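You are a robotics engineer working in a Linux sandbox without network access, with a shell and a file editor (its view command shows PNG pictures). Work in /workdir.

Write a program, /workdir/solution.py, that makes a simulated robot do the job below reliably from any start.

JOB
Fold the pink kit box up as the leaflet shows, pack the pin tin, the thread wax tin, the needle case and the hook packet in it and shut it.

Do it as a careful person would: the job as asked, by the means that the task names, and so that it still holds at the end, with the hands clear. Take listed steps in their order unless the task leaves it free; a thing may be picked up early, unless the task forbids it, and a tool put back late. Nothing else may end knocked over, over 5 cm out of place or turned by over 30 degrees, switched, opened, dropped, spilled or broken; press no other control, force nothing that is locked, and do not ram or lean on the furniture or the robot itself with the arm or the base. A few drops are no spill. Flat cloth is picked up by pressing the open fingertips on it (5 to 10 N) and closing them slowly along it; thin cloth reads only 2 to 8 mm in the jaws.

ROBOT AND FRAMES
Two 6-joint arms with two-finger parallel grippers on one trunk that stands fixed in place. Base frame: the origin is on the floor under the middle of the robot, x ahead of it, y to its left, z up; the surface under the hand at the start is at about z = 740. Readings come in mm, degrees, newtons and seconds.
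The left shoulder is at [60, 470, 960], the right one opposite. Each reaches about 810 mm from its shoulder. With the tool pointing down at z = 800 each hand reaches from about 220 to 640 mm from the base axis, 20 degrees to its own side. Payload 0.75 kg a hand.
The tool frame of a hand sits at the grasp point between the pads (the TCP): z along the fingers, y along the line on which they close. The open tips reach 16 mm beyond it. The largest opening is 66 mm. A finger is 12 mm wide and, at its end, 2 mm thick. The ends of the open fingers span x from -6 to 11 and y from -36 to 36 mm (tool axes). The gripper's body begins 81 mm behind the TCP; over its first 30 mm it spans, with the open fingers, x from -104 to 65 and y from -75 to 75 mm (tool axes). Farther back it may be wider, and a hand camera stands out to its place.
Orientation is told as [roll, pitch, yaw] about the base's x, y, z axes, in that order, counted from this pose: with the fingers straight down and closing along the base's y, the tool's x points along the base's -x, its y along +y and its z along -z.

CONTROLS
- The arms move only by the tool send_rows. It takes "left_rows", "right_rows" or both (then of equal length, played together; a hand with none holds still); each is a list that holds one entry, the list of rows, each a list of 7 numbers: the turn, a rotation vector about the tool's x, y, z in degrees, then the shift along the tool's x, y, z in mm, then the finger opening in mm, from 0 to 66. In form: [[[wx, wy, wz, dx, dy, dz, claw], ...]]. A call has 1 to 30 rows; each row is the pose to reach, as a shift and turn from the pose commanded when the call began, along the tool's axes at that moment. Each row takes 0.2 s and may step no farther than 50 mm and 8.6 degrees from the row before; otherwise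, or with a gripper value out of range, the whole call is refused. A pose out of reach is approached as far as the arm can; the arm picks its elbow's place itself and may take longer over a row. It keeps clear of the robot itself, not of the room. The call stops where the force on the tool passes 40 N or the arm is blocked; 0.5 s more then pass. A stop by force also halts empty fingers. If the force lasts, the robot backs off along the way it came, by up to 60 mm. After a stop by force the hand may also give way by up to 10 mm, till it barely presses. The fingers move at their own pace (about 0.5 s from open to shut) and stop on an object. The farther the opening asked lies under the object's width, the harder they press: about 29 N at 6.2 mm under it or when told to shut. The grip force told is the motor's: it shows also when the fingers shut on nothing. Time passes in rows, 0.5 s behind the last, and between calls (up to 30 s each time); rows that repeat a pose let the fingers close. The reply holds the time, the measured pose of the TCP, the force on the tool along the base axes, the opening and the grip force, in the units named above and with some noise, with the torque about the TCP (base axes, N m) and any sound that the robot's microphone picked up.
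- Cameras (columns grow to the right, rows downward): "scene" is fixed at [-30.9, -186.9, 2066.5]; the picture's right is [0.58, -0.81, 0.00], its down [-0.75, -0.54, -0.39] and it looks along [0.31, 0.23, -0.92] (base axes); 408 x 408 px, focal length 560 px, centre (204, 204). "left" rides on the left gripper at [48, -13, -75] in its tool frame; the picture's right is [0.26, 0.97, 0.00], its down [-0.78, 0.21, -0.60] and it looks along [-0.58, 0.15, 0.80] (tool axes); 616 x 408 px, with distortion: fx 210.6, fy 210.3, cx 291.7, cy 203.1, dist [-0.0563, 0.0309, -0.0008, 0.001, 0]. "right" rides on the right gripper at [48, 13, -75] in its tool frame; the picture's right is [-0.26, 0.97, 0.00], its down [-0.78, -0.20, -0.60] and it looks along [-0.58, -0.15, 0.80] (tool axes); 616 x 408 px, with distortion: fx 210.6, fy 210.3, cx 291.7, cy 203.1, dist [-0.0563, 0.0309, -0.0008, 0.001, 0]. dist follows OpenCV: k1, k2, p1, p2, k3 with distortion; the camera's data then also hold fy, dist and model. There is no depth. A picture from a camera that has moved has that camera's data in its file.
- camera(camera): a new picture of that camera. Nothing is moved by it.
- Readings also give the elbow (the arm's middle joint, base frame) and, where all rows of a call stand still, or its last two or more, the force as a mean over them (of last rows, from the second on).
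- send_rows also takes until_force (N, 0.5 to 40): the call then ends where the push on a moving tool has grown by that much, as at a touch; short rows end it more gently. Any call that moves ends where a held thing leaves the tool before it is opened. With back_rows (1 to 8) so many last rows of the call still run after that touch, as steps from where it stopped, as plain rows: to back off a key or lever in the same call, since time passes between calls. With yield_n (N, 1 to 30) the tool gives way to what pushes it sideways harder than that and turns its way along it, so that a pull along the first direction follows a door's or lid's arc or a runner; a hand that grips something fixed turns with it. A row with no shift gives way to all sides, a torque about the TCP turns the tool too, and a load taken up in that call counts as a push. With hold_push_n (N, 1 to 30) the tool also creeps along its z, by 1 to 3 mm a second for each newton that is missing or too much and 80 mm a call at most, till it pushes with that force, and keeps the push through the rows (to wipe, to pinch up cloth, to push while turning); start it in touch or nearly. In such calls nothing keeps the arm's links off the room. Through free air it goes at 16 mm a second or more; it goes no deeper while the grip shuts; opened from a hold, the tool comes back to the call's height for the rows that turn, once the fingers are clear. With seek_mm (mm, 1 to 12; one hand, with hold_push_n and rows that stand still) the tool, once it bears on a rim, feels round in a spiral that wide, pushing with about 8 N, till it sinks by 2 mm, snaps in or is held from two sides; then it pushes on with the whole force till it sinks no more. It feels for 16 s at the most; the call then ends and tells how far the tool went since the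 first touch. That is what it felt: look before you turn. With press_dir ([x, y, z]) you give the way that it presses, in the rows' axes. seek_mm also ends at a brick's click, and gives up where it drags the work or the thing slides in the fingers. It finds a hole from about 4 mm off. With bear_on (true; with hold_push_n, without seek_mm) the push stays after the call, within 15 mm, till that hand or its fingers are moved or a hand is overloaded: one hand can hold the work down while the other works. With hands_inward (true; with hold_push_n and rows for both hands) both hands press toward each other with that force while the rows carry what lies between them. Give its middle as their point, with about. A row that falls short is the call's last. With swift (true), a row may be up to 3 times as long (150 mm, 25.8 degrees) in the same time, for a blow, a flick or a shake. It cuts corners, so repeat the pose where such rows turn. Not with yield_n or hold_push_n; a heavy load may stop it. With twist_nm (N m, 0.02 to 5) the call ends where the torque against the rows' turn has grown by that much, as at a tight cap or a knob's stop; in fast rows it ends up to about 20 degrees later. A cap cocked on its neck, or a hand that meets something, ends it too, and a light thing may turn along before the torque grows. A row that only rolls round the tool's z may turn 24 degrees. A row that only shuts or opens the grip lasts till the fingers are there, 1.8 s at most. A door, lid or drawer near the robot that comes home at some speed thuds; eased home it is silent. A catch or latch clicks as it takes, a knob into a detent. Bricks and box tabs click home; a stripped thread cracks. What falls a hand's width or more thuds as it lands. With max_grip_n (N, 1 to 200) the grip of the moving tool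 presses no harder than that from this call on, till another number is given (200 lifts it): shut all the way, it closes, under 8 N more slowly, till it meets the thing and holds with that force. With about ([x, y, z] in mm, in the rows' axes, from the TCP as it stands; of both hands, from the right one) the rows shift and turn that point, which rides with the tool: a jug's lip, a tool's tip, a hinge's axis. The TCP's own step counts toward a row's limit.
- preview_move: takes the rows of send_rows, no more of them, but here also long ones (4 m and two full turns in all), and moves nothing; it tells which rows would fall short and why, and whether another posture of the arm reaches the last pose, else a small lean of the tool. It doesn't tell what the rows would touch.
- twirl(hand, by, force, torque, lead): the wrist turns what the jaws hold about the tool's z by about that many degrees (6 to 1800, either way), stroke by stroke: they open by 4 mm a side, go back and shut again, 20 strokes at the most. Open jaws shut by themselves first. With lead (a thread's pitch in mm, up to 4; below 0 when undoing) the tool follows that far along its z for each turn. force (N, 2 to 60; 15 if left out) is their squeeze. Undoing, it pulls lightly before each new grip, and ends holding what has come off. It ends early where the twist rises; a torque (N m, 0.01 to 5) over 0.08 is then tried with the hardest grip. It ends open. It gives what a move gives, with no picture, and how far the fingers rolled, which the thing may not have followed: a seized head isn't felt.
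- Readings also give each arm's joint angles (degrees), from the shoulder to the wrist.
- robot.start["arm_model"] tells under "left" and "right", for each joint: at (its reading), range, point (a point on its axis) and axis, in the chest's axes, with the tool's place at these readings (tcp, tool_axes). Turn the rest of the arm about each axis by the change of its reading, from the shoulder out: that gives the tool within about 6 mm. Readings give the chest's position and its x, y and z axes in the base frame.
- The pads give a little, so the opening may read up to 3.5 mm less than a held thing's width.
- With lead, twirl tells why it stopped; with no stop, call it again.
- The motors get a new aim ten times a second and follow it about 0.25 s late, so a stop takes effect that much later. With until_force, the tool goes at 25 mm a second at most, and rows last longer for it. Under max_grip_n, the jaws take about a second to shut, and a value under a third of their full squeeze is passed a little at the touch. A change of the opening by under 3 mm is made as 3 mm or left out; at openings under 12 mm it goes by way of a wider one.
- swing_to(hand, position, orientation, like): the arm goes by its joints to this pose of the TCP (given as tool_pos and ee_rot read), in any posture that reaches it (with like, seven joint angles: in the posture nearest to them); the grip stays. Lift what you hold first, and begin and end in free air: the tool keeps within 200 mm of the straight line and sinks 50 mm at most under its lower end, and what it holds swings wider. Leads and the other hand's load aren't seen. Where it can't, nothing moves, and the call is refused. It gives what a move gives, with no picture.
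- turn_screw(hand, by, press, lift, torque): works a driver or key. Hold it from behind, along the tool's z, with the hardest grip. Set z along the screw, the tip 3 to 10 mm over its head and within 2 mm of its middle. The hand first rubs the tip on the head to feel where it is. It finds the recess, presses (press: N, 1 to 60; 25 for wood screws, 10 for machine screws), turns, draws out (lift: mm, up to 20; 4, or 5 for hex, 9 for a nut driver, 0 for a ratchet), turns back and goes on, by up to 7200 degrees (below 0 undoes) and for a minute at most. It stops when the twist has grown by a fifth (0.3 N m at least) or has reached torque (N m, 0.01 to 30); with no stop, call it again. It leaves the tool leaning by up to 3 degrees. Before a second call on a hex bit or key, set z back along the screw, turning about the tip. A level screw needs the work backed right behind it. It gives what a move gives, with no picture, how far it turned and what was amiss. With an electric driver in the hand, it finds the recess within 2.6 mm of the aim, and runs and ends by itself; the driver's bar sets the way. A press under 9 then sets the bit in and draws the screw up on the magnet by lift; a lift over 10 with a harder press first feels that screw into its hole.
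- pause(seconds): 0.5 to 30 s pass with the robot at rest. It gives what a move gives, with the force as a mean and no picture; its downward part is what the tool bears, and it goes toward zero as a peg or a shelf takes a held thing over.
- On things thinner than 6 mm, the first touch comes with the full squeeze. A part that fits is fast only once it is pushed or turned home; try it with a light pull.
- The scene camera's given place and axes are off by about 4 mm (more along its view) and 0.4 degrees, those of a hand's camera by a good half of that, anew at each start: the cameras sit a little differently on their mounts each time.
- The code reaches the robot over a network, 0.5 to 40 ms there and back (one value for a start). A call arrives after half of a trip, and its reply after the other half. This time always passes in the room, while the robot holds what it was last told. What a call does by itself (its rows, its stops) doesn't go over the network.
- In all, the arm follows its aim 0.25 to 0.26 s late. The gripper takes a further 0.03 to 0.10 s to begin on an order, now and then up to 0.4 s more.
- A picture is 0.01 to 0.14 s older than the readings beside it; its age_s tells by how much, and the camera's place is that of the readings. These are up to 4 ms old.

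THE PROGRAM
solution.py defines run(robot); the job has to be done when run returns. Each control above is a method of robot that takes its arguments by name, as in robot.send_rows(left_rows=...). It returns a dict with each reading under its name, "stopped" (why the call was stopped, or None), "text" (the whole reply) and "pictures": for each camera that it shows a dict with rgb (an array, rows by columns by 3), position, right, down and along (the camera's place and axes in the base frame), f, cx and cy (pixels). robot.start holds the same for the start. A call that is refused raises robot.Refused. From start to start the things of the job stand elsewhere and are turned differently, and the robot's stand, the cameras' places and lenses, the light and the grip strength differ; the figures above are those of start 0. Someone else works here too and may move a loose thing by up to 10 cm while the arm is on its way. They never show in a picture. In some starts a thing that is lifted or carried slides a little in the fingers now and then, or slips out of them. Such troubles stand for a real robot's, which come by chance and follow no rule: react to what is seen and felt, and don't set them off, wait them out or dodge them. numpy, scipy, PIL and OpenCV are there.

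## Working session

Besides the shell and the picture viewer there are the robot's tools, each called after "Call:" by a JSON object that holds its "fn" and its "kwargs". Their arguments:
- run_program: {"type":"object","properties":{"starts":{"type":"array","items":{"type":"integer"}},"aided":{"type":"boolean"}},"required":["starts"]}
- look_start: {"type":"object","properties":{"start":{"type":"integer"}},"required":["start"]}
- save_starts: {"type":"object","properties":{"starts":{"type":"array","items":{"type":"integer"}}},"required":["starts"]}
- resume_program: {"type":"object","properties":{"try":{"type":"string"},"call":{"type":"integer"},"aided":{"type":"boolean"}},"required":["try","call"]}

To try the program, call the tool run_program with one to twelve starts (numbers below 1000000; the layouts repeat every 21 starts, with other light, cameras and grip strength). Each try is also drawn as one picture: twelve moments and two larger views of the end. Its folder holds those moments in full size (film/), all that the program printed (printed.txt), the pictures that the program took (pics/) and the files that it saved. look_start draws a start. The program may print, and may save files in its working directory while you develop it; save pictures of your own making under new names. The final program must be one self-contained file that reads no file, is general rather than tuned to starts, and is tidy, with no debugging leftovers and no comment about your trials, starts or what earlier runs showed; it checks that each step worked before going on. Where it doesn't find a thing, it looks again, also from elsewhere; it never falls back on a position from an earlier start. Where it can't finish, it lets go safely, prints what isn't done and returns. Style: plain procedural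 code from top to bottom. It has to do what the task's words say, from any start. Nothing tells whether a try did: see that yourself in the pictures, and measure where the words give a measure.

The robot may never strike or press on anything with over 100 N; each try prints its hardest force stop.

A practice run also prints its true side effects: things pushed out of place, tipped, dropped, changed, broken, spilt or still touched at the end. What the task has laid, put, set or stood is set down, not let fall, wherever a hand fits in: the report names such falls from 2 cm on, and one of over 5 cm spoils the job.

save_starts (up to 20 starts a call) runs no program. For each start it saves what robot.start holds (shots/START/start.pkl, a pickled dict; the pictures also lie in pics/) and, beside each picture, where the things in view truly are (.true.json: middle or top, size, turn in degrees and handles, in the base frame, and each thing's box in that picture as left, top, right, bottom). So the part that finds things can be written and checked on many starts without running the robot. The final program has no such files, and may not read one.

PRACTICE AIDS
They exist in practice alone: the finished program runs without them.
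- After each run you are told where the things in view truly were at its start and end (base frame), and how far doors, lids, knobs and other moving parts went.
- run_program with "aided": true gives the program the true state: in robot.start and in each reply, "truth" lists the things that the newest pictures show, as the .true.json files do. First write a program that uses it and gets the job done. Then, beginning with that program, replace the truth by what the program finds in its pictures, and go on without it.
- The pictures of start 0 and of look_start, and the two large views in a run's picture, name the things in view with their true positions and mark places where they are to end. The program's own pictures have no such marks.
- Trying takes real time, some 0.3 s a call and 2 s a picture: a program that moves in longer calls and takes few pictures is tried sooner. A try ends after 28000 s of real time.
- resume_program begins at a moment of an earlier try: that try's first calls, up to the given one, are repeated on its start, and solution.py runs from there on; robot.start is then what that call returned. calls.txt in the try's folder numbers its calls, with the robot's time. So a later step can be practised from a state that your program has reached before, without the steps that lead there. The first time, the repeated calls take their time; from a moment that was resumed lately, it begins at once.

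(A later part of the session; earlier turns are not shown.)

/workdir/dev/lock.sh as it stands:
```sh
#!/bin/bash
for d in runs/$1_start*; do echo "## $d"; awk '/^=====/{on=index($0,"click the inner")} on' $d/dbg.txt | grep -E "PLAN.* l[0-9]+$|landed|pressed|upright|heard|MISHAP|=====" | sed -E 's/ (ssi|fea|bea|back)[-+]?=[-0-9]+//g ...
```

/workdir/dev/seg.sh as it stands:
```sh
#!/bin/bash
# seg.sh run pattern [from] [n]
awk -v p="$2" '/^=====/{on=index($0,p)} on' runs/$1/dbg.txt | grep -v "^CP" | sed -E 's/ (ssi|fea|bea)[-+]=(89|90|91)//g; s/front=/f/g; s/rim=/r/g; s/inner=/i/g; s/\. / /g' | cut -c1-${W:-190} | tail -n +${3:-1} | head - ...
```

Call:
{"fn": "run_program", "kwargs": {"starts": [1024,1025,1026,1027,1028], "aided": false}}

```text
start 1024: the program ran to its end; ended at 997 s after 490 calls; force stops 0; side effects: none; picture: runs/077_start1024/film.png
truly, at the start (base frame, mm): pink kit box middle [392.0, -113.0, 741.0], turned 10.0 degrees; pin tin middle [516.0, 343.0, 757.0], turned -75.0 degrees; pink kit box inside top [392.0, -112.0, 743.0], turned 10.0 degrees; thread wax tin middle [536.0, 266.0, 757.0], turned -75.0 degrees; needle case middle [453.0, 285.0, 757.0], turned -71.0 degrees; hook packet middle [382.0, 267.0, 757.0], turned -80.0 degrees; pink kit box back wall middle [376.0, -19.0, 741.0], turned to -0.0 degrees (shut 90.0, open 0.0); pink kit box left back ear middle [257.0, -40.0, 741.0], turned to 0.0 degrees (shut 90.0, open 0.0); pink kit box left side middle [274.0, -134.0, 741.0], turned to 0.0 degrees (shut 90.0, open 0.0); pink kit box lid middle [360.0, 70.0, 741.0], turned to 0.0 degrees (shut 90.0, open 0.0); notions board middle [458.0, 287.0, 744.0], turned -75.0 degrees; pink kit box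 left lid wing middle [251.0, 54.0, 741.0], turned to 0.0 degrees (shut 90.0, open 0.0); pink kit box right back ear middle [495.0, 1.0, 741.0], turned to 0.0 degrees (shut 90.0, open 0.0); pink kit box right side middle [511.0, -92.0, 741.0], turned to 0.0 degrees (shut 90.0, open 0.0); pink kit box front wall middle [409.0, -208.0, 741.0], turned to -0.0 degrees (shut 90.0, open 0.0); pink kit box right lid wing middle [468.0, 92.0, 741.0], turned to 0.0 degrees (shut 90.0, open 0.0)
truly, at the end (base frame, mm): pink kit box middle [365.0, 32.0, 741.0], turned -122.0 degrees; pink kit box inside top [366.0, 31.0, 743.0], turned -122.0 degrees; needle case middle [409.0, 46.0, 752.0], turned -122.0 degrees; hook packet middle [362.0, -19.0, 752.0], turned -121.0 degrees; notions board middle [458.0, 287.0, 744.0], turned -75.0 degrees; pink kit box wall top middle [307.0, 68.0, 790.0], turned to 87.1 degrees (shut 90.0, open 0.0); pink kit box left side middle [415.0, 113.0, 766.0], turned to 91.6 degrees (shut 90.0, open 0.0); pink kit box left lid wing middle [416.0, 106.0, 769.0], turned to 95.5 degrees (shut 90.0, open 0.0); pink kit box front wall middle [304.0, 69.0, 766.0], turned to 89.4 degrees (shut 90.0, open 0.0); pink kit box inner wall middle [310.0, 66.0, 766.0], turned to 92.0 degrees (shut 90.0, open 0.0); pink kit box lid flap middle [314.0, 63.0, 765.0], turned to 85.1 degrees (shut 90.0, open 0.0); pink kit box right side middle [314.0, -51.0, 766.0], turned to 89.7 degrees (shut 90.0, open 0.0); pink kit box right lid wing middle [321.0, -48.0, 769.0], turned to 94.0 degrees (shut 90.0, open 0.0); pink kit box right back ear middle [387.0, -64.0, 766.0], turned to 89.4 degrees (shut 90.0, open 0.0); pink kit box lid middle [371.0, 28.0, 787.0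], turned to 94.6 degrees (shut 90.0, open 0.0); pink kit box left back ear middle [459.0, 54.0, 765.0], turned to 89.5 degrees (shut 90.0, open 0.0)
truly, parts that move: pink kit box back wall turns from 90 (shut) to 0 (open) degrees: -0 at the start, -2.1 to 90.6 on the way, 87.5 at the end; pink kit box left back ear turns from 90 (shut) to 0 (open) degrees: 0 at the start, -12.6 to 151.5 on the way, 89.5 at the end; pink kit box left side turns from 90 (shut) to 0 (open) degrees: 0 at the start, 0 to 140.6 on the way, 91.6 at the end; pink kit box lid turns from 90 (shut) to 0 (open) degrees: 0 at the start, -0.3 to 94.6 on the way, 94.6 at the end; pink kit box left lid wing turns from 90 (shut) to 0 (open) degrees: 0 at the start, 0 to 164.8 on the way, 95.5 at the end; pink kit box right back ear turns from 90 (shut) to 0 (open) degrees: 0 at the start, -4.2 to 142.1 on the way, 89.4 at the end; pink kit box right side turns from 90 (shut) to 0 (open) degrees: 0 at the start, 0 to 136.6 on the way, 89.7 at the end; pink kit box front wall turns from 90 (shut) to 0 (open) degrees: -0 at the start, -0.1 to 90.6 on the way, 89.4 at the end
The box is folded, packed and shut.

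start 1025: the program ran to its end; ended at 977 s after 486 calls; force stops 0; side effects: none; picture: runs/077_start1025/film.png
truly, at the start (base frame, mm): pink kit box middle [455.0, -78.0, 741.0], turned 5.0 degrees; pin tin middle [507.0, 345.0, 757.0], turned -90.0 degrees; pink kit box inside top [455.0, -76.0, 743.0], turned 5.0 degrees; thread wax tin middle [507.0, 265.0, 757.0], turned -90.0 degrees; needle case middle [432.0, 305.0, 757.0], turned -86.0 degrees; hook packet middle [359.0, 305.0, 757.0], turned -95.0 degrees; pink kit box left back ear middle [327.0, 6.0, 741.0], turned to 0.0 degrees (shut 90.0, open 0.0); pink kit box left side middle [335.0, -89.0, 741.0], turned to 0.0 degrees (shut 90.0, open 0.0); pink kit box left lid wing middle [328.0, 101.0, 741.0], turned to 0.0 degrees (shut 90.0, open 0.0); pink kit box left front ear middle [344.0, -186.0, 741.0], turned to -0.0 degrees (shut 90.0, open 0.0); pink kit box back wall middle [447.0, 18.0, 741.0], turned to -0.0 degrees (shut 90.0, open 0.0); pink kit box lid middle [438.0, 108.0, 741.0], turned to 0.0 degrees (shut 90.0, open 0.0); pink kit box front wall middle [464.0, -173.0, 741.0], turned to -0.0 degrees (shut 90.0, open 0.0); notions board middle [437.0, 305.0, 744.0], turned -90.0 degrees; pink kit box lid flap middle [430.0, 193.0, 741.0], turned to 0.0 degrees (shut 90.0, open 0.0); pink kit box wall top middle [467.0, -200.0, 741.0], turned to -0.0 degrees (shut 90.0, open 0.0)
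truly, at the end (base frame, mm): pink kit box middle [369.0, 31.0, 741.0], turned -121.0 degrees; pink kit box inside top [371.0, 30.0, 743.0], turned -121.0 degrees; needle case middle [414.0, 48.0, 752.0], turned -121.0 degrees; hook packet middle [371.0, -26.0, 752.0], turned -121.0 degrees; notions board middle [437.0, 305.0, 744.0], turned -90.0 degrees; pink kit box wall top middle [311.0, 67.0, 790.0], turned to 86.3 degrees (shut 90.0, open 0.0); pink kit box left side middle [419.0, 113.0, 766.0], turned to 91.6 degrees (shut 90.0, open 0.0); pink kit box left lid wing middle [420.0, 106.0, 768.0], turned to 95.8 degrees (shut 90.0, open 0.0); pink kit box front wall middle [308.0, 68.0, 766.0], turned to 89.4 degrees (shut 90.0, open 0.0); pink kit box inner wall middle [314.0, 65.0, 766.0], turned to 92.8 degrees (shut 90.0, open 0.0); pink kit box lid flap middle [318.0, 62.0, 764.0], turned to 84.7 degrees (shut 90.0, open 0.0); pink kit box right side middle [319.0, -52.0, 766.0], turned to 89.7 degrees (shut 90.0, open 0.0); pink kit box right lid wing middle [327.0, -49.0, 768.0], turned to 96.1 degrees (shut 90.0, open 0.0); pink kit box right back ear middle [392.0, -64.0, 766.0], turned to 89.4 degrees (shut 90.0, open 0.0); pink kit box lid middle [375.0, 27.0, 787.0], turned to 94.9 degrees (shut 90.0, open 0.0); pink kit box left back ear middle [463.0, 54.0, 765.0], turned to 89.5 degrees (shut 90.0, open 0.0)
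truly, parts that move: pink kit box left back ear turns from 90 (shut) to 0 (open) degrees: 0 at the start, -12.4 to 152 on the way, 89.5 at the end; pink kit box left side turns from 90 (shut) to 0 (open) degrees: 0 at the start, 0 to 140.5 on the way, 91.6 at the end; pink kit box left lid wing turns from 90 (shut) to 0 (open) degrees: 0 at the start, 0 to 164.5 on the way, 95.8 at the end; pink kit box left front ear turns from 90 (shut) to 0 (open) degrees: -0 at the start, -12.5 to 142 on the way, 89.6 at the end; pink kit box back wall turns from 90 (shut) to 0 (open) degrees: -0 at the start, -1.2 to 90.6 on the way, 87.5 at the end; pink kit box lid turns from 90 (shut) to 0 (open) degrees: 0 at the start, -0.4 to 94.9 on the way, 94.9 at the end; pink kit box front wall turns from 90 (shut) to 0 (open) degrees: -0 at the start, -0 to 90.7 on the way, 89.4 at the end; pink kit box lid flap turns from 90 (shut) to 0 (open) degrees: 0 at the start, 0 to 117.4 on the way, 84.7 at the end
The box is folded, packed and shut.

start 1026: the program ran to its end; ended at 1064 s after 543 calls; force stops 0; side effects: none; picture: runs/077_start1026/film.png
truly, at the start (base frame, mm): pink kit box middle [368.0, -98.0, 741.0], turned -7.0 degrees; pin tin middle [534.0, 331.0, 757.0], turned -92.0 degrees; pink kit box inside top [368.0, -96.0, 743.0], turned -7.0 degrees; thread wax tin middle [531.0, 251.0, 757.0], turned -92.0 degrees; needle case middle [458.0, 293.0, 757.0], turned -88.0 degrees; hook packet middle [385.0, 295.0, 757.0], turned -97.0 degrees; pink kit box left back ear middle [259.0, 11.0, 741.0], turned to 0.0 degrees (shut 90.0, open 0.0); pink kit box left side middle [248.0, -84.0, 741.0], turned to 0.0 degrees (shut 90.0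, open 0.0); pink kit box back wall middle [379.0, -3.0, 741.0], turned to -0.0 degrees (shut 90.0, open 0.0); pink kit box left lid wing middle [281.0, 103.0, 741.0], turned to 0.0 degrees (shut 90.0, open 0.0); pink kit box lid middle [390.0, 87.0, 741.0], turned to 0.0 degrees (shut 90.0, open 0.0); notions board middle [463.0, 293.0, 744.0], turned -92.0 degrees; pink kit box left front ear middle [236.0, -180.0, 741.0], turned to -0.0 degrees (shut 90.0, open 0.0); pink kit box front wall middle [356.0, -193.0, 741.0], turned to -0.0 degrees (shut 90.0, open 0.0); pink kit box right back ear middle [498.0, -18.0, 741.0], turned to 0.0 degrees (shut 90.0, open 0.0); pink kit box wall top middle [353.0, -220.0, 741.0], turned to -0.0 degrees (shut 90.0, open 0.0)
truly, at the end (base frame, mm): pink kit box middle [367.0, 39.0, 741.0], turned -120.0 degrees; pink kit box inside top [368.0, 38.0, 743.0], turned -120.0 degrees; needle case middle [411.0, 56.0, 752.0], turned -121.0 degrees; hook packet middle [365.0, -16.0, 752.0], turned -120.0 degrees; notions board middle [463.0, 293.0, 744.0], turned -92.0 degrees; pink kit box wall top middle [307.0, 73.0, 790.0], turned to 80.9 degrees (shut 90.0, open 0.0); pink kit box left side middle [415.0, 121.0, 766.0], turned to 91.6 degrees (shut 90.0, open 0.0); pink kit box left lid wing middle [416.0, 115.0, 770.0], turned to 93.1 degrees (shut 90.0, open 0.0); pink kit box front wall middle [305.0, 75.0, 766.0], turned to 89.5 degrees (shut 90.0, open 0.0); pink kit box inner wall middle [311.0, 71.0, 767.0], turned to 98.1 degrees (shut 90.0, open 0.0); pink kit box lid flap middle [315.0, 69.0, 767.0], turned to 85.9 degrees (shut 90.0, open 0.0); pink kit box right side middle [318.0, -45.0, 766.0], turned to 89.6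 degrees (shut 90.0, open 0.0); pink kit box right lid wing middle [325.0, -42.0, 770.0], turned to 93.2 degrees (shut 90.0, open 0.0); pink kit box right back ear middle [391.0, -56.0, 766.0], turned to 89.4 degrees (shut 90.0, open 0.0); pink kit box lid middle [373.0, 35.0, 788.0], turned to 93.8 degrees (shut 90.0, open 0.0); pink kit box left back ear middle [460.0, 64.0, 765.0], turned to 89.5 degrees (shut 90.0, open 0.0)
truly, parts that move: pink kit box left back ear turns from 90 (shut) to 0 (open) degrees: 0 at the start, -17.3 to 152 on the way, 89.5 at the end; pink kit box left side turns from 90 (shut) to 0 (open) degrees: 0 at the start, 0 to 142.4 on the way, 91.6 at the end; pink kit box back wall turns from 90 (shut) to 0 (open) degrees: -0 at the start, -1.3 to 90.7 on the way, 87.4 at the end; pink kit box left lid wing turns from 90 (shut) to 0 (open) degrees: 0 at the start, 0 to 160.3 on the way, 93.1 at the end; pink kit box lid turns from 90 (shut) to 0 (open) degrees: 0 at the start, -0.2 to 93.8 on the way, 93.8 at the end; pink kit box left front ear turns from 90 (shut) to 0 (open) degrees: -0 at the start, -17.4 to 141.9 on the way, 89.6 at the end; pink kit box front wall turns from 90 (shut) to 0 (open) degrees: -0 at the start, -0 to 90.7 on the way, 89.5 at the end; pink kit box right back ear turns from 90 (shut) to 0 (open) degrees: 0 at the start, -8.1 to 144.3 on the way, 89.4 at the end
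The box is folded, packed and shut.

start 1027: the program ran to its end; ended at 1002 s after 502 calls; force stops 0; side effects: none; picture: runs/077_start1027/film.png
truly, at the start (base frame, mm): pink kit box middle [340.0, -52.0, 741.0], turned 26.0 degrees; pin tin middle [504.0, 346.0, 757.0], turned -90.0 degrees; pink kit box inside top [340.0, -50.0, 743.0], turned 26.0 degrees; thread wax tin middle [505.0, 266.0, 757.0], turned -90.0 degrees; needle case middle [429.0, 306.0, 757.0], turned -86.0 degrees; hook packet middle [356.0, 306.0, 757.0], turned -95.0 degrees; pink kit box back wall middle [298.0, 34.0, 741.0], turned to -0.0 degrees (shut 90.0, open 0.0); pink kit box right side middle [449.0, 2.0, 741.0], turned to 0.0 degrees (shut 90.0, open 0.0); pink kit box right back ear middle [406.0, 87.0, 741.0], turned to 0.0 degrees (shut 90.0, open 0.0); pink kit box front wall middle [383.0, -138.0, 741.0], turned to -0.0 degrees (shut 90.0, open 0.0); pink kit box left side middle [232.0, -105.0, 741.0], turned to 0.0 degrees (shut 90.0, open 0.0); pink kit box right front ear middle [492.0, -86.0, 741.0], turned to -0.0 degrees (shut 90.0, open 0.0); pink kit box lid middle [258.0, 115.0, 741.0], turned to -0.0 degrees (shut 90.0, open 0.0); pink kit box wall top middle [395.0, -162.0, 741.0], turned to -0.0 degrees (shut 90.0, open 0.0); pink kit box left back ear middle [190.0, -20.0, 741.0], turned to 0.0 degrees (shut 90.0, open 0.0); pink kit box right lid wing middle [355.0, 167.0, 741.0], turned to 0.0 degrees (shut 90.0, open 0.0)
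truly, at the end (base frame, mm): pink kit box middle [371.0, 35.0, 741.0], turned -121.0 degrees; pink kit box inside top [372.0, 34.0, 743.0], turned -121.0 degrees; needle case middle [415.0, 51.0, 752.0], turned -121.0 degrees; hook packet middle [370.0, -16.0, 752.0], turned -121.0 degrees; notions board middle [435.0, 306.0, 744.0], turned -90.0 degrees; pink kit box wall top middle [312.0, 71.0, 790.0], turned to 79.2 degrees (shut 90.0, open 0.0); pink kit box left side middle [420.0, 117.0, 766.0], turned to 91.6 degrees (shut 90.0, open 0.0); pink kit box left lid wing middle [422.0, 110.0, 768.0], turned to 93.2 degrees (shut 90.0, open 0.0); pink kit box front wall middle [309.0, 72.0, 766.0], turned to 89.5 degrees (shut 90.0, open 0.0); pink kit box inner wall middle [316.0, 69.0, 767.0], turned to 99.8 degrees (shut 90.0, open 0.0); pink kit box lid flap middle [319.0, 66.0, 764.0], turned to 84.7 degrees (shut 90.0, open 0.0); pink kit box right side middle [321.0, -47.0, 766.0], turned to 90.0 degrees (shut 90.0, open 0.0); pink kit box right lid wing middle [328.0, -46.0, 768.0], turned to 91.2 degrees (shut 90.0, open 0.0); pink kit box right back ear middle [394.0, -60.0, 765.0], turned to 89.4 degrees (shut 90.0, open 0.0); pink kit box lid middle [377.0, 32.0, 786.0], turned to 95.0 degrees (shut 90.0, open 0.0); pink kit box left back ear middle [465.0, 59.0, 765.0], turned to 89.5 degrees (shut 90.0, open 0.0)
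truly, parts that move: pink kit box back wall turns from 90 (shut) to 0 (open) degrees: -0 at the start, -1 to 90.8 on the way, 87.5 at the end; pink kit box right side turns from 90 (shut) to 0 (open) degrees: 0 at the start, 0 to 137.9 on the way, 90 at the end; pink kit box right back ear turns from 90 (shut) to 0 (open) degrees: 0 at the start, -6.8 to 143.5 on the way, 89.4 at the end; pink kit box front wall turns from 90 (shut) to 0 (open) degrees: -0 at the start, -0.1 to 90.7 on the way, 89.5 at the end; pink kit box left side turns from 90 (shut) to 0 (open) degrees: 0 at the start, 0 to 140.3 on the way, 91.6 at the end; pink kit box right front ear turns from 90 (shut) to 0 (open) degrees: -0 at the start, -6.8 to 142.8 on the way, 89.6 at the end; pink kit box lid turns from 90 (shut) to 0 (open) degrees: -0 at the start, -0.3 to 95 on the way, 95 at the end; pink kit box wall top turns from 90 (shut) to 0 (open) degrees: -0 at the start, -0 to 81.4 on the way, 79.2 at the end
The box is folded, packed and shut.

start 1028: the program ran to its end; ended at 966 s after 493 calls; force stops 0; side effects: none; picture: runs/077_start1028/film.png
truly, at the start (base frame, mm): pink kit box middle [435.0, -79.0, 741.0], turned 0.0 degrees; pin tin middle [536.0, 334.0, 757.0], turned -98.0 degrees; pink kit box inside top [435.0, -78.0, 743.0], turned 0.0 degrees; thread wax tin middle [525.0, 255.0, 757.0], turned -98.0 degrees; needle case middle [457.0, 305.0, 757.0], turned -94.0 degrees; hook packet middle [384.0, 315.0, 757.0], turned -103.0 degrees; pink kit box left back ear middle [315.0, 16.0, 741.0], turned to 0.0 degrees (shut 90.0, open 0.0); pink kit box left side middle [315.0, -79.0, 741.0], turned to 0.0 degrees (shut 90.0, open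 0.0); pink kit box left lid wing middle [326.0, 110.0, 741.0], turned to 0.0 degrees (shut 90.0, open 0.0); pink kit box back wall middle [435.0, 16.0, 741.0], turned to -0.0 degrees (shut 90.0, open 0.0); pink kit box left front ear middle [315.0, -177.0, 741.0], turned to -0.0 degrees (shut 90.0, open 0.0); pink kit box lid middle [436.0, 107.0, 741.0], turned to 0.0 degrees (shut 90.0, open 0.0); pink kit box front wall middle [435.0, -175.0, 741.0], turned to -0.0 degrees (shut 90.0, open 0.0); notions board middle [462.0, 304.0, 744.0], turned -98.0 degrees; pink kit box lid flap middle [436.0, 193.0, 741.0], turned to 0.0 degrees (shut 90.0, open 0.0); pink kit box wall top middle [435.0, -202.0, 741.0], turned to -0.0 degrees (shut 90.0, open 0.0)
truly, at the end (base frame, mm): pink kit box middle [373.0, 36.0, 741.0], turned -121.0 degrees; pink kit box inside top [374.0, 35.0, 743.0], turned -121.0 degrees; needle case middle [417.0, 55.0, 752.0], turned -121.0 degrees; hook packet middle [373.0, -19.0, 752.0], turned -121.0 degrees; notions board middle [462.0, 304.0, 744.0], turned -98.0 degrees; pink kit box wall top middle [314.0, 71.0, 790.0], turned to 79.9 degrees (shut 90.0, open 0.0); pink kit box left side middle [422.0, 118.0, 766.0], turned to 91.6 degrees (shut 90.0, open 0.0); pink kit box left lid wing middle [424.0, 111.0, 769.0], turned to 94.3 degrees (shut 90.0, open 0.0); pink kit box front wall middle [311.0, 73.0, 766.0], turned to 89.5 degrees (shut 90.0, open 0.0); pink kit box inner wall middle [317.0, 70.0, 767.0], turned to 99.1 degrees (shut 90.0, open 0.0); pink kit box lid flap middle [321.0, 67.0, 764.0], turned to 84.9 degrees (shut 90.0, open 0.0); pink kit box right side middle [323.0, -46.0, 766.0], turned to 90.2 degrees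 (shut 90.0, open 0.0); pink kit box right lid wing middle [329.0, -45.0, 768.0], turned to 91.2 degrees (shut 90.0, open 0.0); pink kit box right back ear middle [395.0, -59.0, 765.0], turned to 89.4 degrees (shut 90.0, open 0.0); pink kit box lid middle [379.0, 32.0, 787.0], turned to 94.8 degrees (shut 90.0, open 0.0); pink kit box left back ear middle [467.0, 59.0, 765.0], turned to 89.5 degrees (shut 90.0, open 0.0)
truly, parts that move: pink kit box left back ear turns from 90 (shut) to 0 (open) degrees: 0 at the start, -16.5 to 151.9 on the way, 89.5 at the end; pink kit box left side turns from 90 (shut) to 0 (open) degrees: 0 at the start, 0 to 142.2 on the way, 91.6 at the end; pink kit box left lid wing turns from 90 (shut) to 0 (open) degrees: 0 at the start, 0 to 162.1 on the way, 94.3 at the end; pink kit box back wall turns from 90 (shut) to 0 (open) degrees: -0 at the start, -1 to 90.6 on the way, 87.5 at the end; pink kit box left front ear turns from 90 (shut) to 0 (open) degrees: -0 at the start, -16.6 to 141.2 on the way, 89.6 at the end; pink kit box lid turns from 90 (shut) to 0 (open) degrees: 0 at the start, -0.5 to 94.8 on the way, 94.8 at the end; pink kit box front wall turns from 90 (shut) to 0 (open) degrees: -0 at the start, -0 to 90.7 on the way, 89.5 at the end; pink kit box lid flap turns from 90 (shut) to 0 (open) degrees: 0 at the start, 0 to 121.3 on the way, 84.9 at the end
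The box is folded, packed and shut.
```

```bash
cd /workdir && for d in runs/076_start*; do echo "## $d"; awk '/^=====/{on=index($0,"inner wall home")} on' $d/dbg.txt | grep -E "PLAN.* l[0-9]+$|landed|pressed 2[07]|MISHAP" | sed -E 's/ (ssi|fea|bea|back|front|inner)[-+]?=[-0-9]+//g; s/rim=/r/g; s/\. / /g; s/\([-0-9,]+(t[0-9]+)?\)/\1/; s/err\[[^]]*\]//; s/ w0.0 g[0-9.]+//; s/^ *\[[0-9]+\] //; s/PLAN [-0-9/]+/P/' | tr '\n' '|' | sed 's/tip//g; s/pressed/pr/g; s/  */ /g'; echo; done; W=190 dev/seg.sh 076_start22 "pack the needle case 1" 1 8 | grep needle
```

```text
## runs/076_start12
P r [0 -68] l0|landed r [0.1 -69.1 50.8] F12 r87|pr 20 r [0.4 -68.5 50.6] F32 r89|pr 27 r [0.5 -68.5 50.6] F39 r89|P l [0 -68] l0|landed l [-0.4 -68.3 52.2] F14 r81|pr 20 l [-0.5 -67.8 51.6] F26 r87|pr 27 l [-0.5 -67.7 51.5] F38 r89|
## runs/076_start19
P r [0 -68] l0|landed r [0.6 -69.6 50.5] F13 r90|pr 20 r [0.8 -69.4 50.3] F30 r90|pr 27 r [0.9 -69.7 50.3] F35 r90|P l [0 -68] l0|landed l [0.4 -69.5 51.6] F13 r84|pr 20 l [0.7 -69.8 51.5] F24 r84|pr 27 l [0.6 -70 51.2] F30 r87|
## runs/076_start20
P r [0 -68] l0|landed r [-0.3 -67.7 50.7] F17 r79|pr 20 r [-0.3 -68.3 50.4] F26 r80|pr 27 r [-0.1 -68.6 50.] F30 r83|P l [0 -68] l0|landed l [-0.6 -68.3 52.5] F13 r77|pr 20 l [-0.6 -68.7 52.3] F26 r78|pr 27 l [-0.7 -68.6 51.8] F31 r83|
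## runs/076_start22
P r [0 -68] l0|landed r [-1.7 -67.4 51.6] F15 r80|pr 20 r [-1.6 -67.4 51.4] F26 r83|pr 27 r [-1.6 -67.4 50.9] F31 r88|P l [0 -68] l0|landed l [-0.3 -68.5 51.7] F16 r81|pr 20 l [-0.3 -68.5 51.3] F26 r84|pr 27 l [-0.4 -68.2 50.8] F33 r89|
## runs/076_start23
P l [0 -68] l0|landed l [2.7 -69.4 51.6] F13 r79|pr 20 l [2.6 -69.2 51.6] F26 r79|pr 27 l [2.6 -69.3 51.3] F30 r82|P l [0 -68] l0|landed l [1.3 -68.3 52.5] F15 r74|pr 20 l [1.3 -68.1 52.3] F27 r76|pr 27 l [0.8 -67.9 51.3] F31 r84|
## runs/076_start26
P r [0 -68] l0|landed r [0.7 -69 51.6] F13 r78|pr 20 r [0.7 -68.7 51.4] F24 r78|pr 27 r [0.7 -68.9 51.1] F30 r81|P l [0 -68] l0|landed l [-0.2 -68.4 52.7] F13 r75|pr 20 l [-0.3 -68.3 52.2] F26 r78|pr 27 l [-0.3 -68.3 52.] F31 r82|
===== pack the needle case 1
thing needle case 1.81 [522 275 748.] 87.0 TRUE [524.0, 271.0, 757.0] -94.0
packed? needle case [-325.9 -26.2] [-237.8 38.6]
```

```bash
cd /workdir && ls && ls runs 2>/dev/null | tail -15 && wc -l src/*.py && grep -n "^def " src/e_steps.py src/d_strokes.py src/c_motion.py src/h_run.py
```

```text
bak
dev
pics
runs
shots
solution.py
src
start0
view
072_start16
073_start16
074_start16
075_start16
076_start12
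076_start19
076_start20
076_start22
076_start23
076_start26
077_start1024
077_start1025
077_start1026
077_start1027
077_start1028
   260 src/a_head.py
   435 src/b_vision.py
   267 src/c_motion.py
   422 src/d_strokes.py
   119 src/dbg.py
   467 src/e_steps.py
   117 src/f_pack.py
    89 src/g_close.py
   217 src/h_run.py
  2393 total
src/e_steps.py:9:def fan(way, turns):
src/e_steps.py:13:def side_grips(s):
src/e_steps.py:18:def plan_side(name):
src/e_steps.py:24:def fold_side(name, plan):
src/e_steps.py:33:def ear_shapes(name, start, end, n):
src/e_steps.py:37:def plan_ear(name):
src/e_steps.py:44:def fold_ear(name, plan):
src/e_steps.py:69:def rolled(front, roll):
src/e_steps.py:76:def roll_now():
src/e_steps.py:80:def expect_front(front, roll, spread, rim_share):
src/e_steps.py:89:def on_inner_wall(front, roll, y, clear=0):
src/e_steps.py:94:def raising(front, roll, lean, finger):
src/e_steps.py:101:def plan_front_lift():
src/e_steps.py:110:def lift_front(plan):
src/e_steps.py:122:def top_bends(n):
src/e_steps.py:127:def plan_top_bend():
src/e_steps.py:132:def bend_top(plan):
src/e_steps.py:148:def spanning(tip, other_tip, along, finger, force):
src/e_steps.py:155:def filled_in(keys, steps):
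src/e_steps.py:159:def at_corner(s, finger, y, z, bearing, reach, rise, lean, down, inward):
src/e_steps.py:166:def rolling_again(s, finger, steps):
src/e_steps.py:182:def rolling(s, finger, steps):
src/e_steps.py:206:def squeezing(s, finger, lean):
src/e_steps.py:213:def plan_roll(s):
src/e_steps.py:227:def ridge_presses(xs):
src/e_steps.py:235:def rocked(upright, finger, lean):
src/e_steps.py:242:def plan_presser(hand, s, finger, upright, shape):
src/e_steps.py:252:def plan_lock():
src/e_steps.py:260:def hold_side(plan):
src/e_steps.py:272:def roll_top_over(hand, s, finger):
src/e_steps.py:294:def settle(hand):
src/e_steps.py:305:def seat_inner_wall(hand, s, finger):
src/e_steps.py:336:def lock_front(plan):
src/e_steps.py:351:def plan_firming():
src/e_steps.py:356:def firm_front(plan):
src/e_steps.py:374:def wall_grips():
src/e_steps.py:380:def front_grips():
src/e_steps.py:384:def tip_tray(plan, start, end):
src/e_steps.py:393:def tray_tilt():
src/e_steps.py:397:def plan_tipping(grips, end):
src/e_steps.py:409:def take_tray(plan):
src/e_steps.py:416:def raise_back(plan):
src/e_steps.py:437:def set_tray_down(plan, tilt):
src/e_steps.py:445:def lower_tray(plan):
src/e_steps.py:453:def plan_lid_fold(name):
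src/e_steps.py:461:def fold_on_lid(name, plan):
src/d_strokes.py:15:def from_box(pose, place=None):
src/d_strokes.py:20:def to_box(pose):
src/d_strokes.py:25:def stroke(hand, *poses, **options):
src/d_strokes.py:29:def raised(pose, rise):
src/d_strokes.py:33:def withdrawn(pose, way):
src/d_strokes.py:37:def tip_at(point, R, finger, claw, force=np.zeros(3)):
src/d_strokes.py:44:def pinching(angles, name, spot, way, flip, claw):
src/d_strokes.py:51:def rate(hand, options, obstacles, count):
src/d_strokes.py:69:def presses(*spots):
src/d_strokes.py:85:def plan_stroke(options, shapes, touched, holds=None, held=()):
src/d_strokes.py:101:def best(plans):
src/d_strokes.py:105:def hold_down(hand, pose, force=-12 * UP):
src/d_strokes.py:114:def tip_height(hand):
src/d_strokes.py:119:def land_on_wall(hand, pose, force, least=BESIDE_WALL):
src/d_strokes.py:139:def let_up(*hands):
src/d_strokes.py:146:def get_ready(plan, force=-10 * UP):
src/d_strokes.py:154:def expect(name, value, spread):
src/d_strokes.py:158:def box_was_touched():
src/d_strokes.py:164:def room_of(plan):
src/d_strokes.py:168:def chosen(plan):
src/d_strokes.py:175:def dwell(seconds):
src/d_strokes.py:180:def examine(y, *names):
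src/d_strokes.py:196:def slack(pose):
src/d_strokes.py:208:def lifted(edge, bend):
src/d_strokes.py:217:def load(edge, bend):
src/d_strokes.py:222:def carrying(edge, bend, lean, finger, under, squeeze=0):
src/d_strokes.py:237:def plan_lift(edge, top, holds):
src/d_strokes.py:246:def gap_under(edge):
src/d_strokes.py:250:def prise_up(hand, edge, finger, squeeze):
src/d_strokes.py:271:def lift_edge(plan, top, squeeze):
src/d_strokes.py:296:def ease_off(plan, top):
src/d_strokes.py:306:def plan_pinch(name, grips, shapes, holds=None):
src/d_strokes.py:313:def take_hold(hand, name, grip):
src/d_strokes.py:324:def let_go(hand):
src/d_strokes.py:331:def placed(x, y, yaw):
src/d_strokes.py:335:def way_to(goal):
src/d_strokes.py:343:def box_is_at(goal):
src/d_strokes.py:347:def along_way(pose, goal):
src/d_strokes.py:353:def clear_of_things(goal):
src/d_strokes.py:363:def room_for_card(goal):
src/d_strokes.py:371:def plan_drag(goal):
src/d_strokes.py:381:def drag_blank(plan, goal):
src/d_strokes.py:395:def lid_to_the_right():
src/d_strokes.py:399:def wall_parts(name):
src/d_strokes.py:403:def plan_slide(grips, goal):
src/d_strokes.py:411:def slide_pinched(hand, pose, goal):
src/d_strokes.py:416:def slide_box(plan, goal):
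src/c_motion.py:12:def begin(robot):
src/c_motion.py:21:def read_joints(hand):
src/c_motion.py:25:def restart_command(hand):
src/c_motion.py:32:def hand_pose(hand):
src/c_motion.py:37:def aimed_pose(hand):
src/c_motion.py:42:def height_over_aim(hand):
src/c_motion.py:46:def joints_for(hand, pose):
src/c_motion.py:52:def give(hand, q, force):
src/c_motion.py:60:def between(a, b, step, degrees):
src/c_motion.py:69:def send(tracks, **options):
src/c_motion.py:90:def play(rows, options):
src/c_motion.py:117:def renew_command(hand):
src/c_motion.py:127:def line_track(hand, poses, step, degrees=4):
src/c_motion.py:135:def move(hand, *poses, step=10, degrees=4, **options):
src/c_motion.py:140:def glide(hand, *poses):
src/c_motion.py:146:def joint_path(hand, poses):
src/c_motion.py:158:def swing(hand, *poses):
src/c_motion.py:166:def set_claw(hand, claw, limit=200):
src/c_motion.py:170:def take_view(camera):
src/c_motion.py:174:def look(camera):
src/c_motion.py:186:def other(hand):
src/c_motion.py:190:def leaning(spin, lean, toward):
src/c_motion.py:195:def parked(hand):
src/c_motion.py:199:def room_from_platform(balls):
src/c_motion.py:204:def room_around(hand, pose, balls):
src/c_motion.py:215:def card_tree(shapes, without=()):
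src/c_motion.py:223:def room_from_card(balls, tree, first=0):
src/c_motion.py:227:def free_way(hand, pose):
src/c_motion.py:252:def travel(hand, pose):
src/c_motion.py:262:def park(*hands):
src/h_run.py:5:def views_around():
src/h_run.py:17:def seek(*names):
src/h_run.py:26:def seek_box(yaws):
src/h_run.py:32:def get_bearings(start):
src/h_run.py:58:def free_hands():
src/h_run.py:70:def recover(worked):
src/h_run.py:99:def move_box(goal):
src/h_run.py:112:def roomy_place(step):
src/h_run.py:131:def make_room(step):
src/h_run.py:142:def job_steps(right):
src/h_run.py:181:def carry_out(step):
src/h_run.py:202:def run(robot):
```

```bash
cd /workdir && sed -n 205,467p src/e_steps.py && sed -n 60,160p src/d_strokes.py
```

```text
def squeezing(s, finger, lean):
    """The double wall between the pads. Tipping them inward makes the inner pad draw the inner wall down."""
    R = turn([lean, 0, 0]) @ tool_axes(-UP, finger * INWARD)
    width = np.interp(lean, [-20, 0, 25], [19, 9.5, 19])
    return Pose(vec(s * 52, -73, 30) - R @ fingertip(-finger, width), R, 0, -UP * np.interp(lean, [15, 25], [8, 3]))


def plan_roll(s):
    name = "side", -s
    upright = creases({name: 90.5})
    holds = [(cost + abs(y - 15) / 20, ((-s * 122, y), way, flip), [pinching(upright, name, (-s * 122, y), way, flip, 24)])
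             for y in (15, -10, 25) for cost, way in fan((s, 0), (0, -15, 15, -30, 30, -42, 42)) for flip in (-1, 1)]
    options = [(0, (s, finger), rolling(s, finger, 1)) for finger in (-1, 1)]
    shapes = [creases(), creases(), rolled(62, 66), rolled(78, 86), rolled(82, 90), rolled(92, 100), rolled(92, 125)]
    return plan_stroke(options, shapes + [rolled(90, 150)] * 5, NAMES, lambda _: holds, [name])


RIDGE_END, ROCK = vec(85, 70, 55, 40), (-6, -12, -18, -24)
ROLLED = {"front": 90, "rim": 58, "inner": 122, **{(name, s): 90 for name in ("side", "front ear") for s in (-1, 1)}}


def ridge_presses(xs):
    """Ways to set shut fingertips across the ridge of the double wall; leaning across it, they tend to slide off."""
    for x, across, along, flip in product(xs, (0, 10, 20, 30, -10, -20), (0, 12, 24, 36, 46), (-1, 1)):
        R = turn([-across, 0, 0]) @ turn([0, np.copysign(along, x), 0]) @ tool_axes(-UP, vec(flip, 0, 0))
        pose = tip_at(vec(x, np.interp(across, [0, 25], [-67.5, -70.5]), 53), R, 0, 0)
        yield across ** 2 / 30 + along / 10, pose, [pose._replace(force=-28 * UP)]


def rocked(upright, finger, lean):
    """A pinch on the double wall, tipped about its inner fingertip, which draws the inner wall down."""
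    B = box_pose()[1]
    R, width = B @ turn([lean, 0, 0]) @ B.T @ upright.R, (rot_z(lean) @ vec(9, 28, 0))[0]
    return upright._replace(p=upright.p + upright.R @ fingertip(finger, 9) + UP * lean / 8 - R @ fingertip(finger, width), R=R)


def plan_presser(hand, s, finger, upright, shape):
    """A press on the ridge for the other hand, clear of the hand that rocks its pinch and then lets go."""
    busy = [rocked(upright, finger, lean)._replace(claw=20) for lean in (0, *ROCK[1::2])] + [withdrawn(upright._replace(claw=30), 60)]
    rest, plans = tuple(map(np.concatenate, zip(*(hand_balls(hand, *pose[:3]) for pose in busy)))), []
    for plan in rate(other(hand), ridge_presses(-s * RIDGE_END), [(card_tree([shape]), FREE)], 500):
        room = min(plan.room, 0.7 * gap_between(plan.balls, rest))
        plans.append(plan._replace(worth=plan.worth - plan.room + 2 * min(room, 10), room=room))
    return best(plans)


def plan_lock():
    s = -1 if lid_to_the_right() else 1
    plan = plan_roll(s)
    if plan is not None:
        press = plan_presser(plan.hand, *plan.choice, from_box(squeezing(*plan.choice, 0)), creases(ROLLED))
        return plan._replace(room=min(plan.room, room_of(press)))


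def hold_side(plan):
    """Pinch a side wall, set it upright and hold the box down by it."""
    holder, side = other(plan.hand), ("side", -plan.choice[0])
    let_up()
    park(plan.hand)
    take_hold(holder, side, plan.hold)
    stroke(holder, pinching(creases({side: 90.5}), side, *plan.hold, 0)._replace(force=-5 * UP))
    expect(side, 90.5, 2)
    box_was_touched()
    look(holder)


def roll_top_over(hand, s, finger):
    """Stand the front wall up and roll its top over the ears; the hand ends pinching the double wall."""
    poses, holder = rolling(s, finger, 3), other(hand)
    stroke(hand, raised(poses[0], 8), poses[0])
    for k in range(1, len(poses), 3):
        stroke(hand, *poses[k:k + 3], step=6)
        tell(hand, f"key {k // 3 + 1}", finger)
    stroke(hand, squeezing(s, finger, 25))
    set_claw(hand, 0)
    tell(hand, "shut", finger)
    stroke(hand, *(squeezing(s, finger, lean) for lean in (18, 12, 6, 0)), degrees=3)
    tell(hand, "upright", finger)
    if not 6 < state["reply"][hand + "_gripper_width"] < 15:
        raise Mishap("the wall top did not close over the ears")
    for name, value in ROLLED.items():
        expect(name, value, 1.5)
    set_claw(holder, 24)
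    clear = slack(aimed_pose(holder))
    move(holder, withdrawn(clear._replace(p=clear.p - box_pose()[1] @ INWARD * 10), 20), withdrawn(clear, 60), step=7)
    park(holder)


def settle(hand):
    """Push a pinch down until the box rests on the mat."""
    for _ in range(4):
        before = hand_pose(hand)
        move(hand, before._replace(claw=0, force=-9 * UP))
        tell(hand, "settle")
        if before.p[2] - hand_pose(hand).p[2] < 1:
            break
    move(hand, hand_pose(hand)._replace(claw=0, force=-3 * UP))


def seat_inner_wall(hand, s, finger):
    """While the other hand presses on the wall top, rock the pinch until the tabs click home."""
    presser, B, first = other(hand), box_pose()[1], hand_pose(hand)
    for press in (21, 23, 25, 25):
        if tip_height(hand) < 12:
            set_claw(hand, 13)
            move(hand, first._replace(claw=13))
        set_claw(hand, 0)
        if state["hold", presser] is None:
            settle(hand)
            plan = chosen(plan_presser(hand, s, finger, hand_pose(hand), creases()))
            land_on_wall(presser, plan.choice, vec(0, -2, -16), 50.5)
        upright = hand_pose(hand)._replace(claw=0, force=-6 * UP)
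        for lean in ROCK:
            move(hand, rocked(upright, finger, lean), degrees=2)
            tell(hand, f"lean {lean}", finger)
        if tip_height(presser) > BESIDE_WALL:
            move(presser, hand_pose(presser)._replace(claw=0, force=B @ vec(0, -2, -(10 if state["clicks"] else press))))
        tell(presser, "pressed")
        set_claw(hand, state["reply"][hand + "_gripper_width"] - 1.5)
        move(hand, upright._replace(claw=7.5), degrees=2)
        tell(hand, "upright", finger)
        if tip_height(presser) < BESIDE_WALL or press == 23 and not state["clicks"]:
            let_up(presser)
        if state["clicks"]:
            break
    move(hand, slack(aimed_pose(hand)))
    let_go(hand)
    let_up()


def lock_front(plan):
    hand, goal, state["clicks"] = plan.hand, box_place(), 0
    hold_side(plan)
    travel(hand, from_box(raised(rolling(*plan.choice, 1)[0], 45)))
    look(hand)
    try:
        roll_top_over(hand, *plan.choice)
        slide_pinched(hand, to_box(hand_pose(hand))._replace(claw=0, force=-UP), goal)
        seat_inner_wall(hand, *plan.choice)
    finally:
        expect_front(*(LOCKED if state["clicks"] else SPRUNG))
    look(hand)
    examine(72, *BACK_EARS)


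def plan_firming():
    tree = card_tree([creases()])
    return best(plan for hand in HANDS for plan in rate(hand, ridge_presses(vec(0, -20, 20)), [(tree, FREE)], 1))


def firm_front(plan):
    """Press the inner wall right down in its slots, from where each pinch on the wall lifts it a little."""
    park(other(plan.hand))
    land_on_wall(plan.hand, plan.choice, -12 * UP)
    state["pressed"].add("front")
    for press in (20, 24, 27):
        move(plan.hand, aimed_pose(plan.hand)._replace(force=-press * UP))
        tell(plan.hand, f"pressed {press}")
    let_up()


# ---------------------------------------------------------------- the back wall, the wings and the flap

TIPPED, TILTED = 99.0, 40.0
WIDE_FAN = 0, -15, 15, -30, 30, -45, 45, -55, 55
LID_FOLDS = {"flap": 120.0, ("wing", -1): 162.0, ("wing", 1): 162.0}


def wall_grips():
    """Grips (cost, wall, spot, way) on the tray's three standing walls."""
    return ([(cost / 2, ("side", s), (s * 112, y), way) for s in (-1, 1) for y in (-25, 0, 25) for cost, way in fan((-s, 0), WIDE_FAN)]
            + front_grips())


def front_grips():
    return [(4 + cost / 2, "front", (x, -88), way) for x in (-55, -30, 0, 30, 55) for cost, way in fan((0, 1), WIDE_FAN)]


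def tip_tray(plan, start, end):
    """Tells by how much the hand ends above its aim."""
    name, grip = plan.choice
    stroke(plan.hand, *(pinching(creases({"back": bend}), name, *grip, 0)._replace(force=-UP * np.interp(bend, [60, 90], [0, 3]))
                        for bend in np.linspace(start, end, 2 + int(abs(end - start) / 7.5))), step=30, degrees=8.2)
    tell(plan.hand, f"tilt {end}")
    return height_over_aim(plan.hand)


def tray_tilt():
    return angle("back") * (state["base"] == "back")


def plan_tipping(grips, end):
    """A grip on one of the tray's walls by which to tip it about the back crease to an end angle."""
    shapes, options = [creases({"back": bend}) for bend in np.linspace(tray_tilt(), end, 4)], {}
    base, state["base"] = state["base"], "back"
    for (cost, name, spot, way), flip in product(grips, (-1, 1)):
        options.setdefault(name, []).append(
            (cost, (name, (spot, way, flip)), [pinching(shape, name, spot, way, flip, 20) for shape in shapes]))
    plan = best(plan_stroke(options[name], shapes, wall_parts(name)) for name in options)
    state["base"] = base
    return plan


def take_tray(plan):
    let_up()
    park(other(plan.hand))
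    take_hold(plan.hand, *plan.choice)
    box_was_touched()


def raise_back(plan):
    """Tip the tray over onto the lid, which the mat keeps flat; the lid's weight then keeps the tray tilted."""
    take_tray(plan)
    tilt, state["base"] = tray_tilt(), "back"
    for end in (50, 62, 74, 86):
        if tip_tray(plan, tilt, end) > 6:
            set_tray_down(plan, end)
            for name in BACK_EARS:
                expect(name, 70, 3)
            raise Mishap("the back wall jams on an ear")
        tilt = end
    tip_tray(plan, tilt, TIPPED)
    dwell(5)
    expect("back", TILTED, 8)
    tip_tray(plan, TIPPED, TILTED + 3)
    box_was_touched()
    let_go(plan.hand)
    park()
    look("scene")


def set_tray_down(plan, tilt):
    tip_tray(plan, tilt, 0)
    state["base"] = "floor"
    expect("back", angle("back"), 6)
    box_was_touched()
    let_go(plan.hand)


def lower_tray(plan):
    """Set the tray down on its floor, which lifts the lid."""
    take_tray(plan)
    set_tray_down(plan, angle("back"))
    park()
    look("scene")


def plan_lid_fold(name):
    if name == "flap":
        edges = [(Edge(name, name, (x, 292.2), 176), [(x, 170), (x, 140)]) for x in (0, -40, 40)]
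    else:
        edges = [(Edge(name, name, (name[1] * 132.2, y), 122), [(0, y), (-name[1] * 40, y), (-name[1] * 65, y)]) for y in (195, 180, 215)]
    return best(plan_lift(edge, LID_FOLDS[name], presses(*spots)) for edge, spots in edges)


def fold_on_lid(name, plan):
    """Fold a wing or the flap far over the lid. A wing springs back to beyond square, the flap to short of it."""
    get_ready(plan, vec(*(4 * np.array(PANELS[name][2])), -18))
    lift_edge(plan, LID_FOLDS[name], 7 if name == "flap" else 6)
    tell(plan.hand, "bent"); dwell(5); peek(plan.hand); tell(plan.hand, "held")
    ease_off(plan, LID_FOLDS[name])
    look(plan.hand)
            if room > -10:
                filled.append(hand_balls(hand, *pose[:3]))
                room = min(room, room_around(hand, pose, filled[-1]) + 5, room_from_card(filled[-1], body, FINGERS) + 5,
                           2 * room_from_card(filled[-1], fingers) + 12)
        if room > -10:
            plans.append(Plan(room - cost, room, hand, choice, None, tuple(map(np.concatenate, zip(*filled)))))
    return sorted(plans, key=lambda plan: -plan.worth)[:count]


def presses(*spots):
    """Ways to press shut fingertips on spots of the flat card, the first spots and the upright ways first."""
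    def options(hand):
        (b, B), held = box_pose(), state["hold", hand]
        heading = np.degrees(np.arctan2(*((b - shoulder(hand)) @ B)[1::-1]))
        if held is not None and cdist(spots, [(held.p + held.R @ TIP)[:2]]).min() < 1:
            yield -8, held, [held]
        for k, spot in enumerate(spots):
            for lean, toward in [(0, 0)] + list(product((15, 25, 35, 45), (-60, -30, 0, 30, 60))):
                for spin in range(0, 360, 45):
                    pose = tip_at(vec(*spot, CARD), leaning(spin, lean, heading + toward), 0, 0)
                    yield k + lean / 15, pose, [pose._replace(force=-18 * UP)]

    return options


def plan_stroke(options, shapes, touched, holds=None, held=()):
    """Choose a hand and an option, and for the other hand one of its ways to hold the box."""
    obstacles = [(card_tree([shape]), card_tree([shape], touched)) for shape in shapes]
    swept, plans = [(card_tree([creases(), *shapes]), card_tree([creases(), *shapes], held))], []
    for hand in HANDS:
        works = rate(hand, options, obstacles, 16)
        if holds is None:
            plans += works
        elif works:
            for work, hold in product(works, rate(other(hand), holds(other(hand)), swept, 150)):
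                room = min(work.room, hold.room, 0.7 * gap_between(work.balls, hold.balls))
                cost = work.room - work.worth + hold.room - hold.worth
                plans.append(work._replace(worth=room - cost, room=room, hold=hold.choice))
    return best(plans)


def best(plans):
    return max(filter(None, plans), key=lambda plan: plan.worth, default=None)


def hold_down(hand, pose, force=-12 * UP):
    """Press shut fingertips on the flat card."""
    travel(hand, from_box(raised(pose, 60)))
    look(hand)
    stroke(hand, raised(pose, 8), pose._replace(force=-5 * UP))
    move(hand, hand_pose(hand)._replace(claw=0, force=box_pose()[1] @ force))
    state["hold", hand] = pose


def tip_height(hand):
    p, R, claw, _ = hand_pose(hand)
    return p[2] + (finger_edges(0, claw) @ R[2]).min() - TABLE


def land_on_wall(hand, pose, force, least=BESIDE_WALL):
    """Set the fingertips on the narrow top of the double wall and press; where they slide off, aim the other way."""
    for height in (least, least, BESIDE_WALL):
        travel(hand, from_box(withdrawn(raised(pose, 12), 40)))
        look(hand)
        glide(hand, from_box(raised(pose, 12)))
        look(hand)
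        state["hold", hand] = pose
        stroke(hand, raised(pose, 4), pose._replace(force=-6 * UP), step=4)
        tell(hand, "landed")
        if tip_height(hand) > height:
            move(hand, hand_pose(hand)._replace(claw=pose.claw, force=box_pose()[1] @ force))
            tell(hand, "bears")
            if tip_height(hand) > BESIDE_WALL:
                return
        pose = pose._replace(p=pose.p - vec(0, np.copysign(2.5, to_box(hand_pose(hand)).p[1] - pose.p[1]), 0))
        let_up(hand)
    raise Mishap("the fingertips miss the wall's top")


def let_up(*hands):
    for hand in hands or HANDS:
        if state["hold", hand] is not None:
            here, state["hold", hand] = hand_pose(hand)._replace(claw=state["claw", hand]), None
            move(hand, here, raised(here, 60) if tip_height(hand) < 15 else withdrawn(raised(here, 12), 45), step=15)


def get_ready(plan, force=-10 * UP):
    """Have the other hand hold the card down as a plan wants it, unless it does so already."""
    if state["hold", other(plan.hand)] is not plan.hold:
        let_up()
        park(plan.hand)
        hold_down(other(plan.hand), plan.hold, force)


def expect(name, value, spread):
    reset(SLOT["creases"][[INDEX[name]]], value, spread)


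def box_was_touched():
    loosen(SLOT["box"], [5, 5, 0, 0, 0, 2.5])
    bent = SLOT["creases"][(creases() > 15) | (np.arange(len(NAMES)) == INDEX["lid"]) & (angle("back") > 15)]
```

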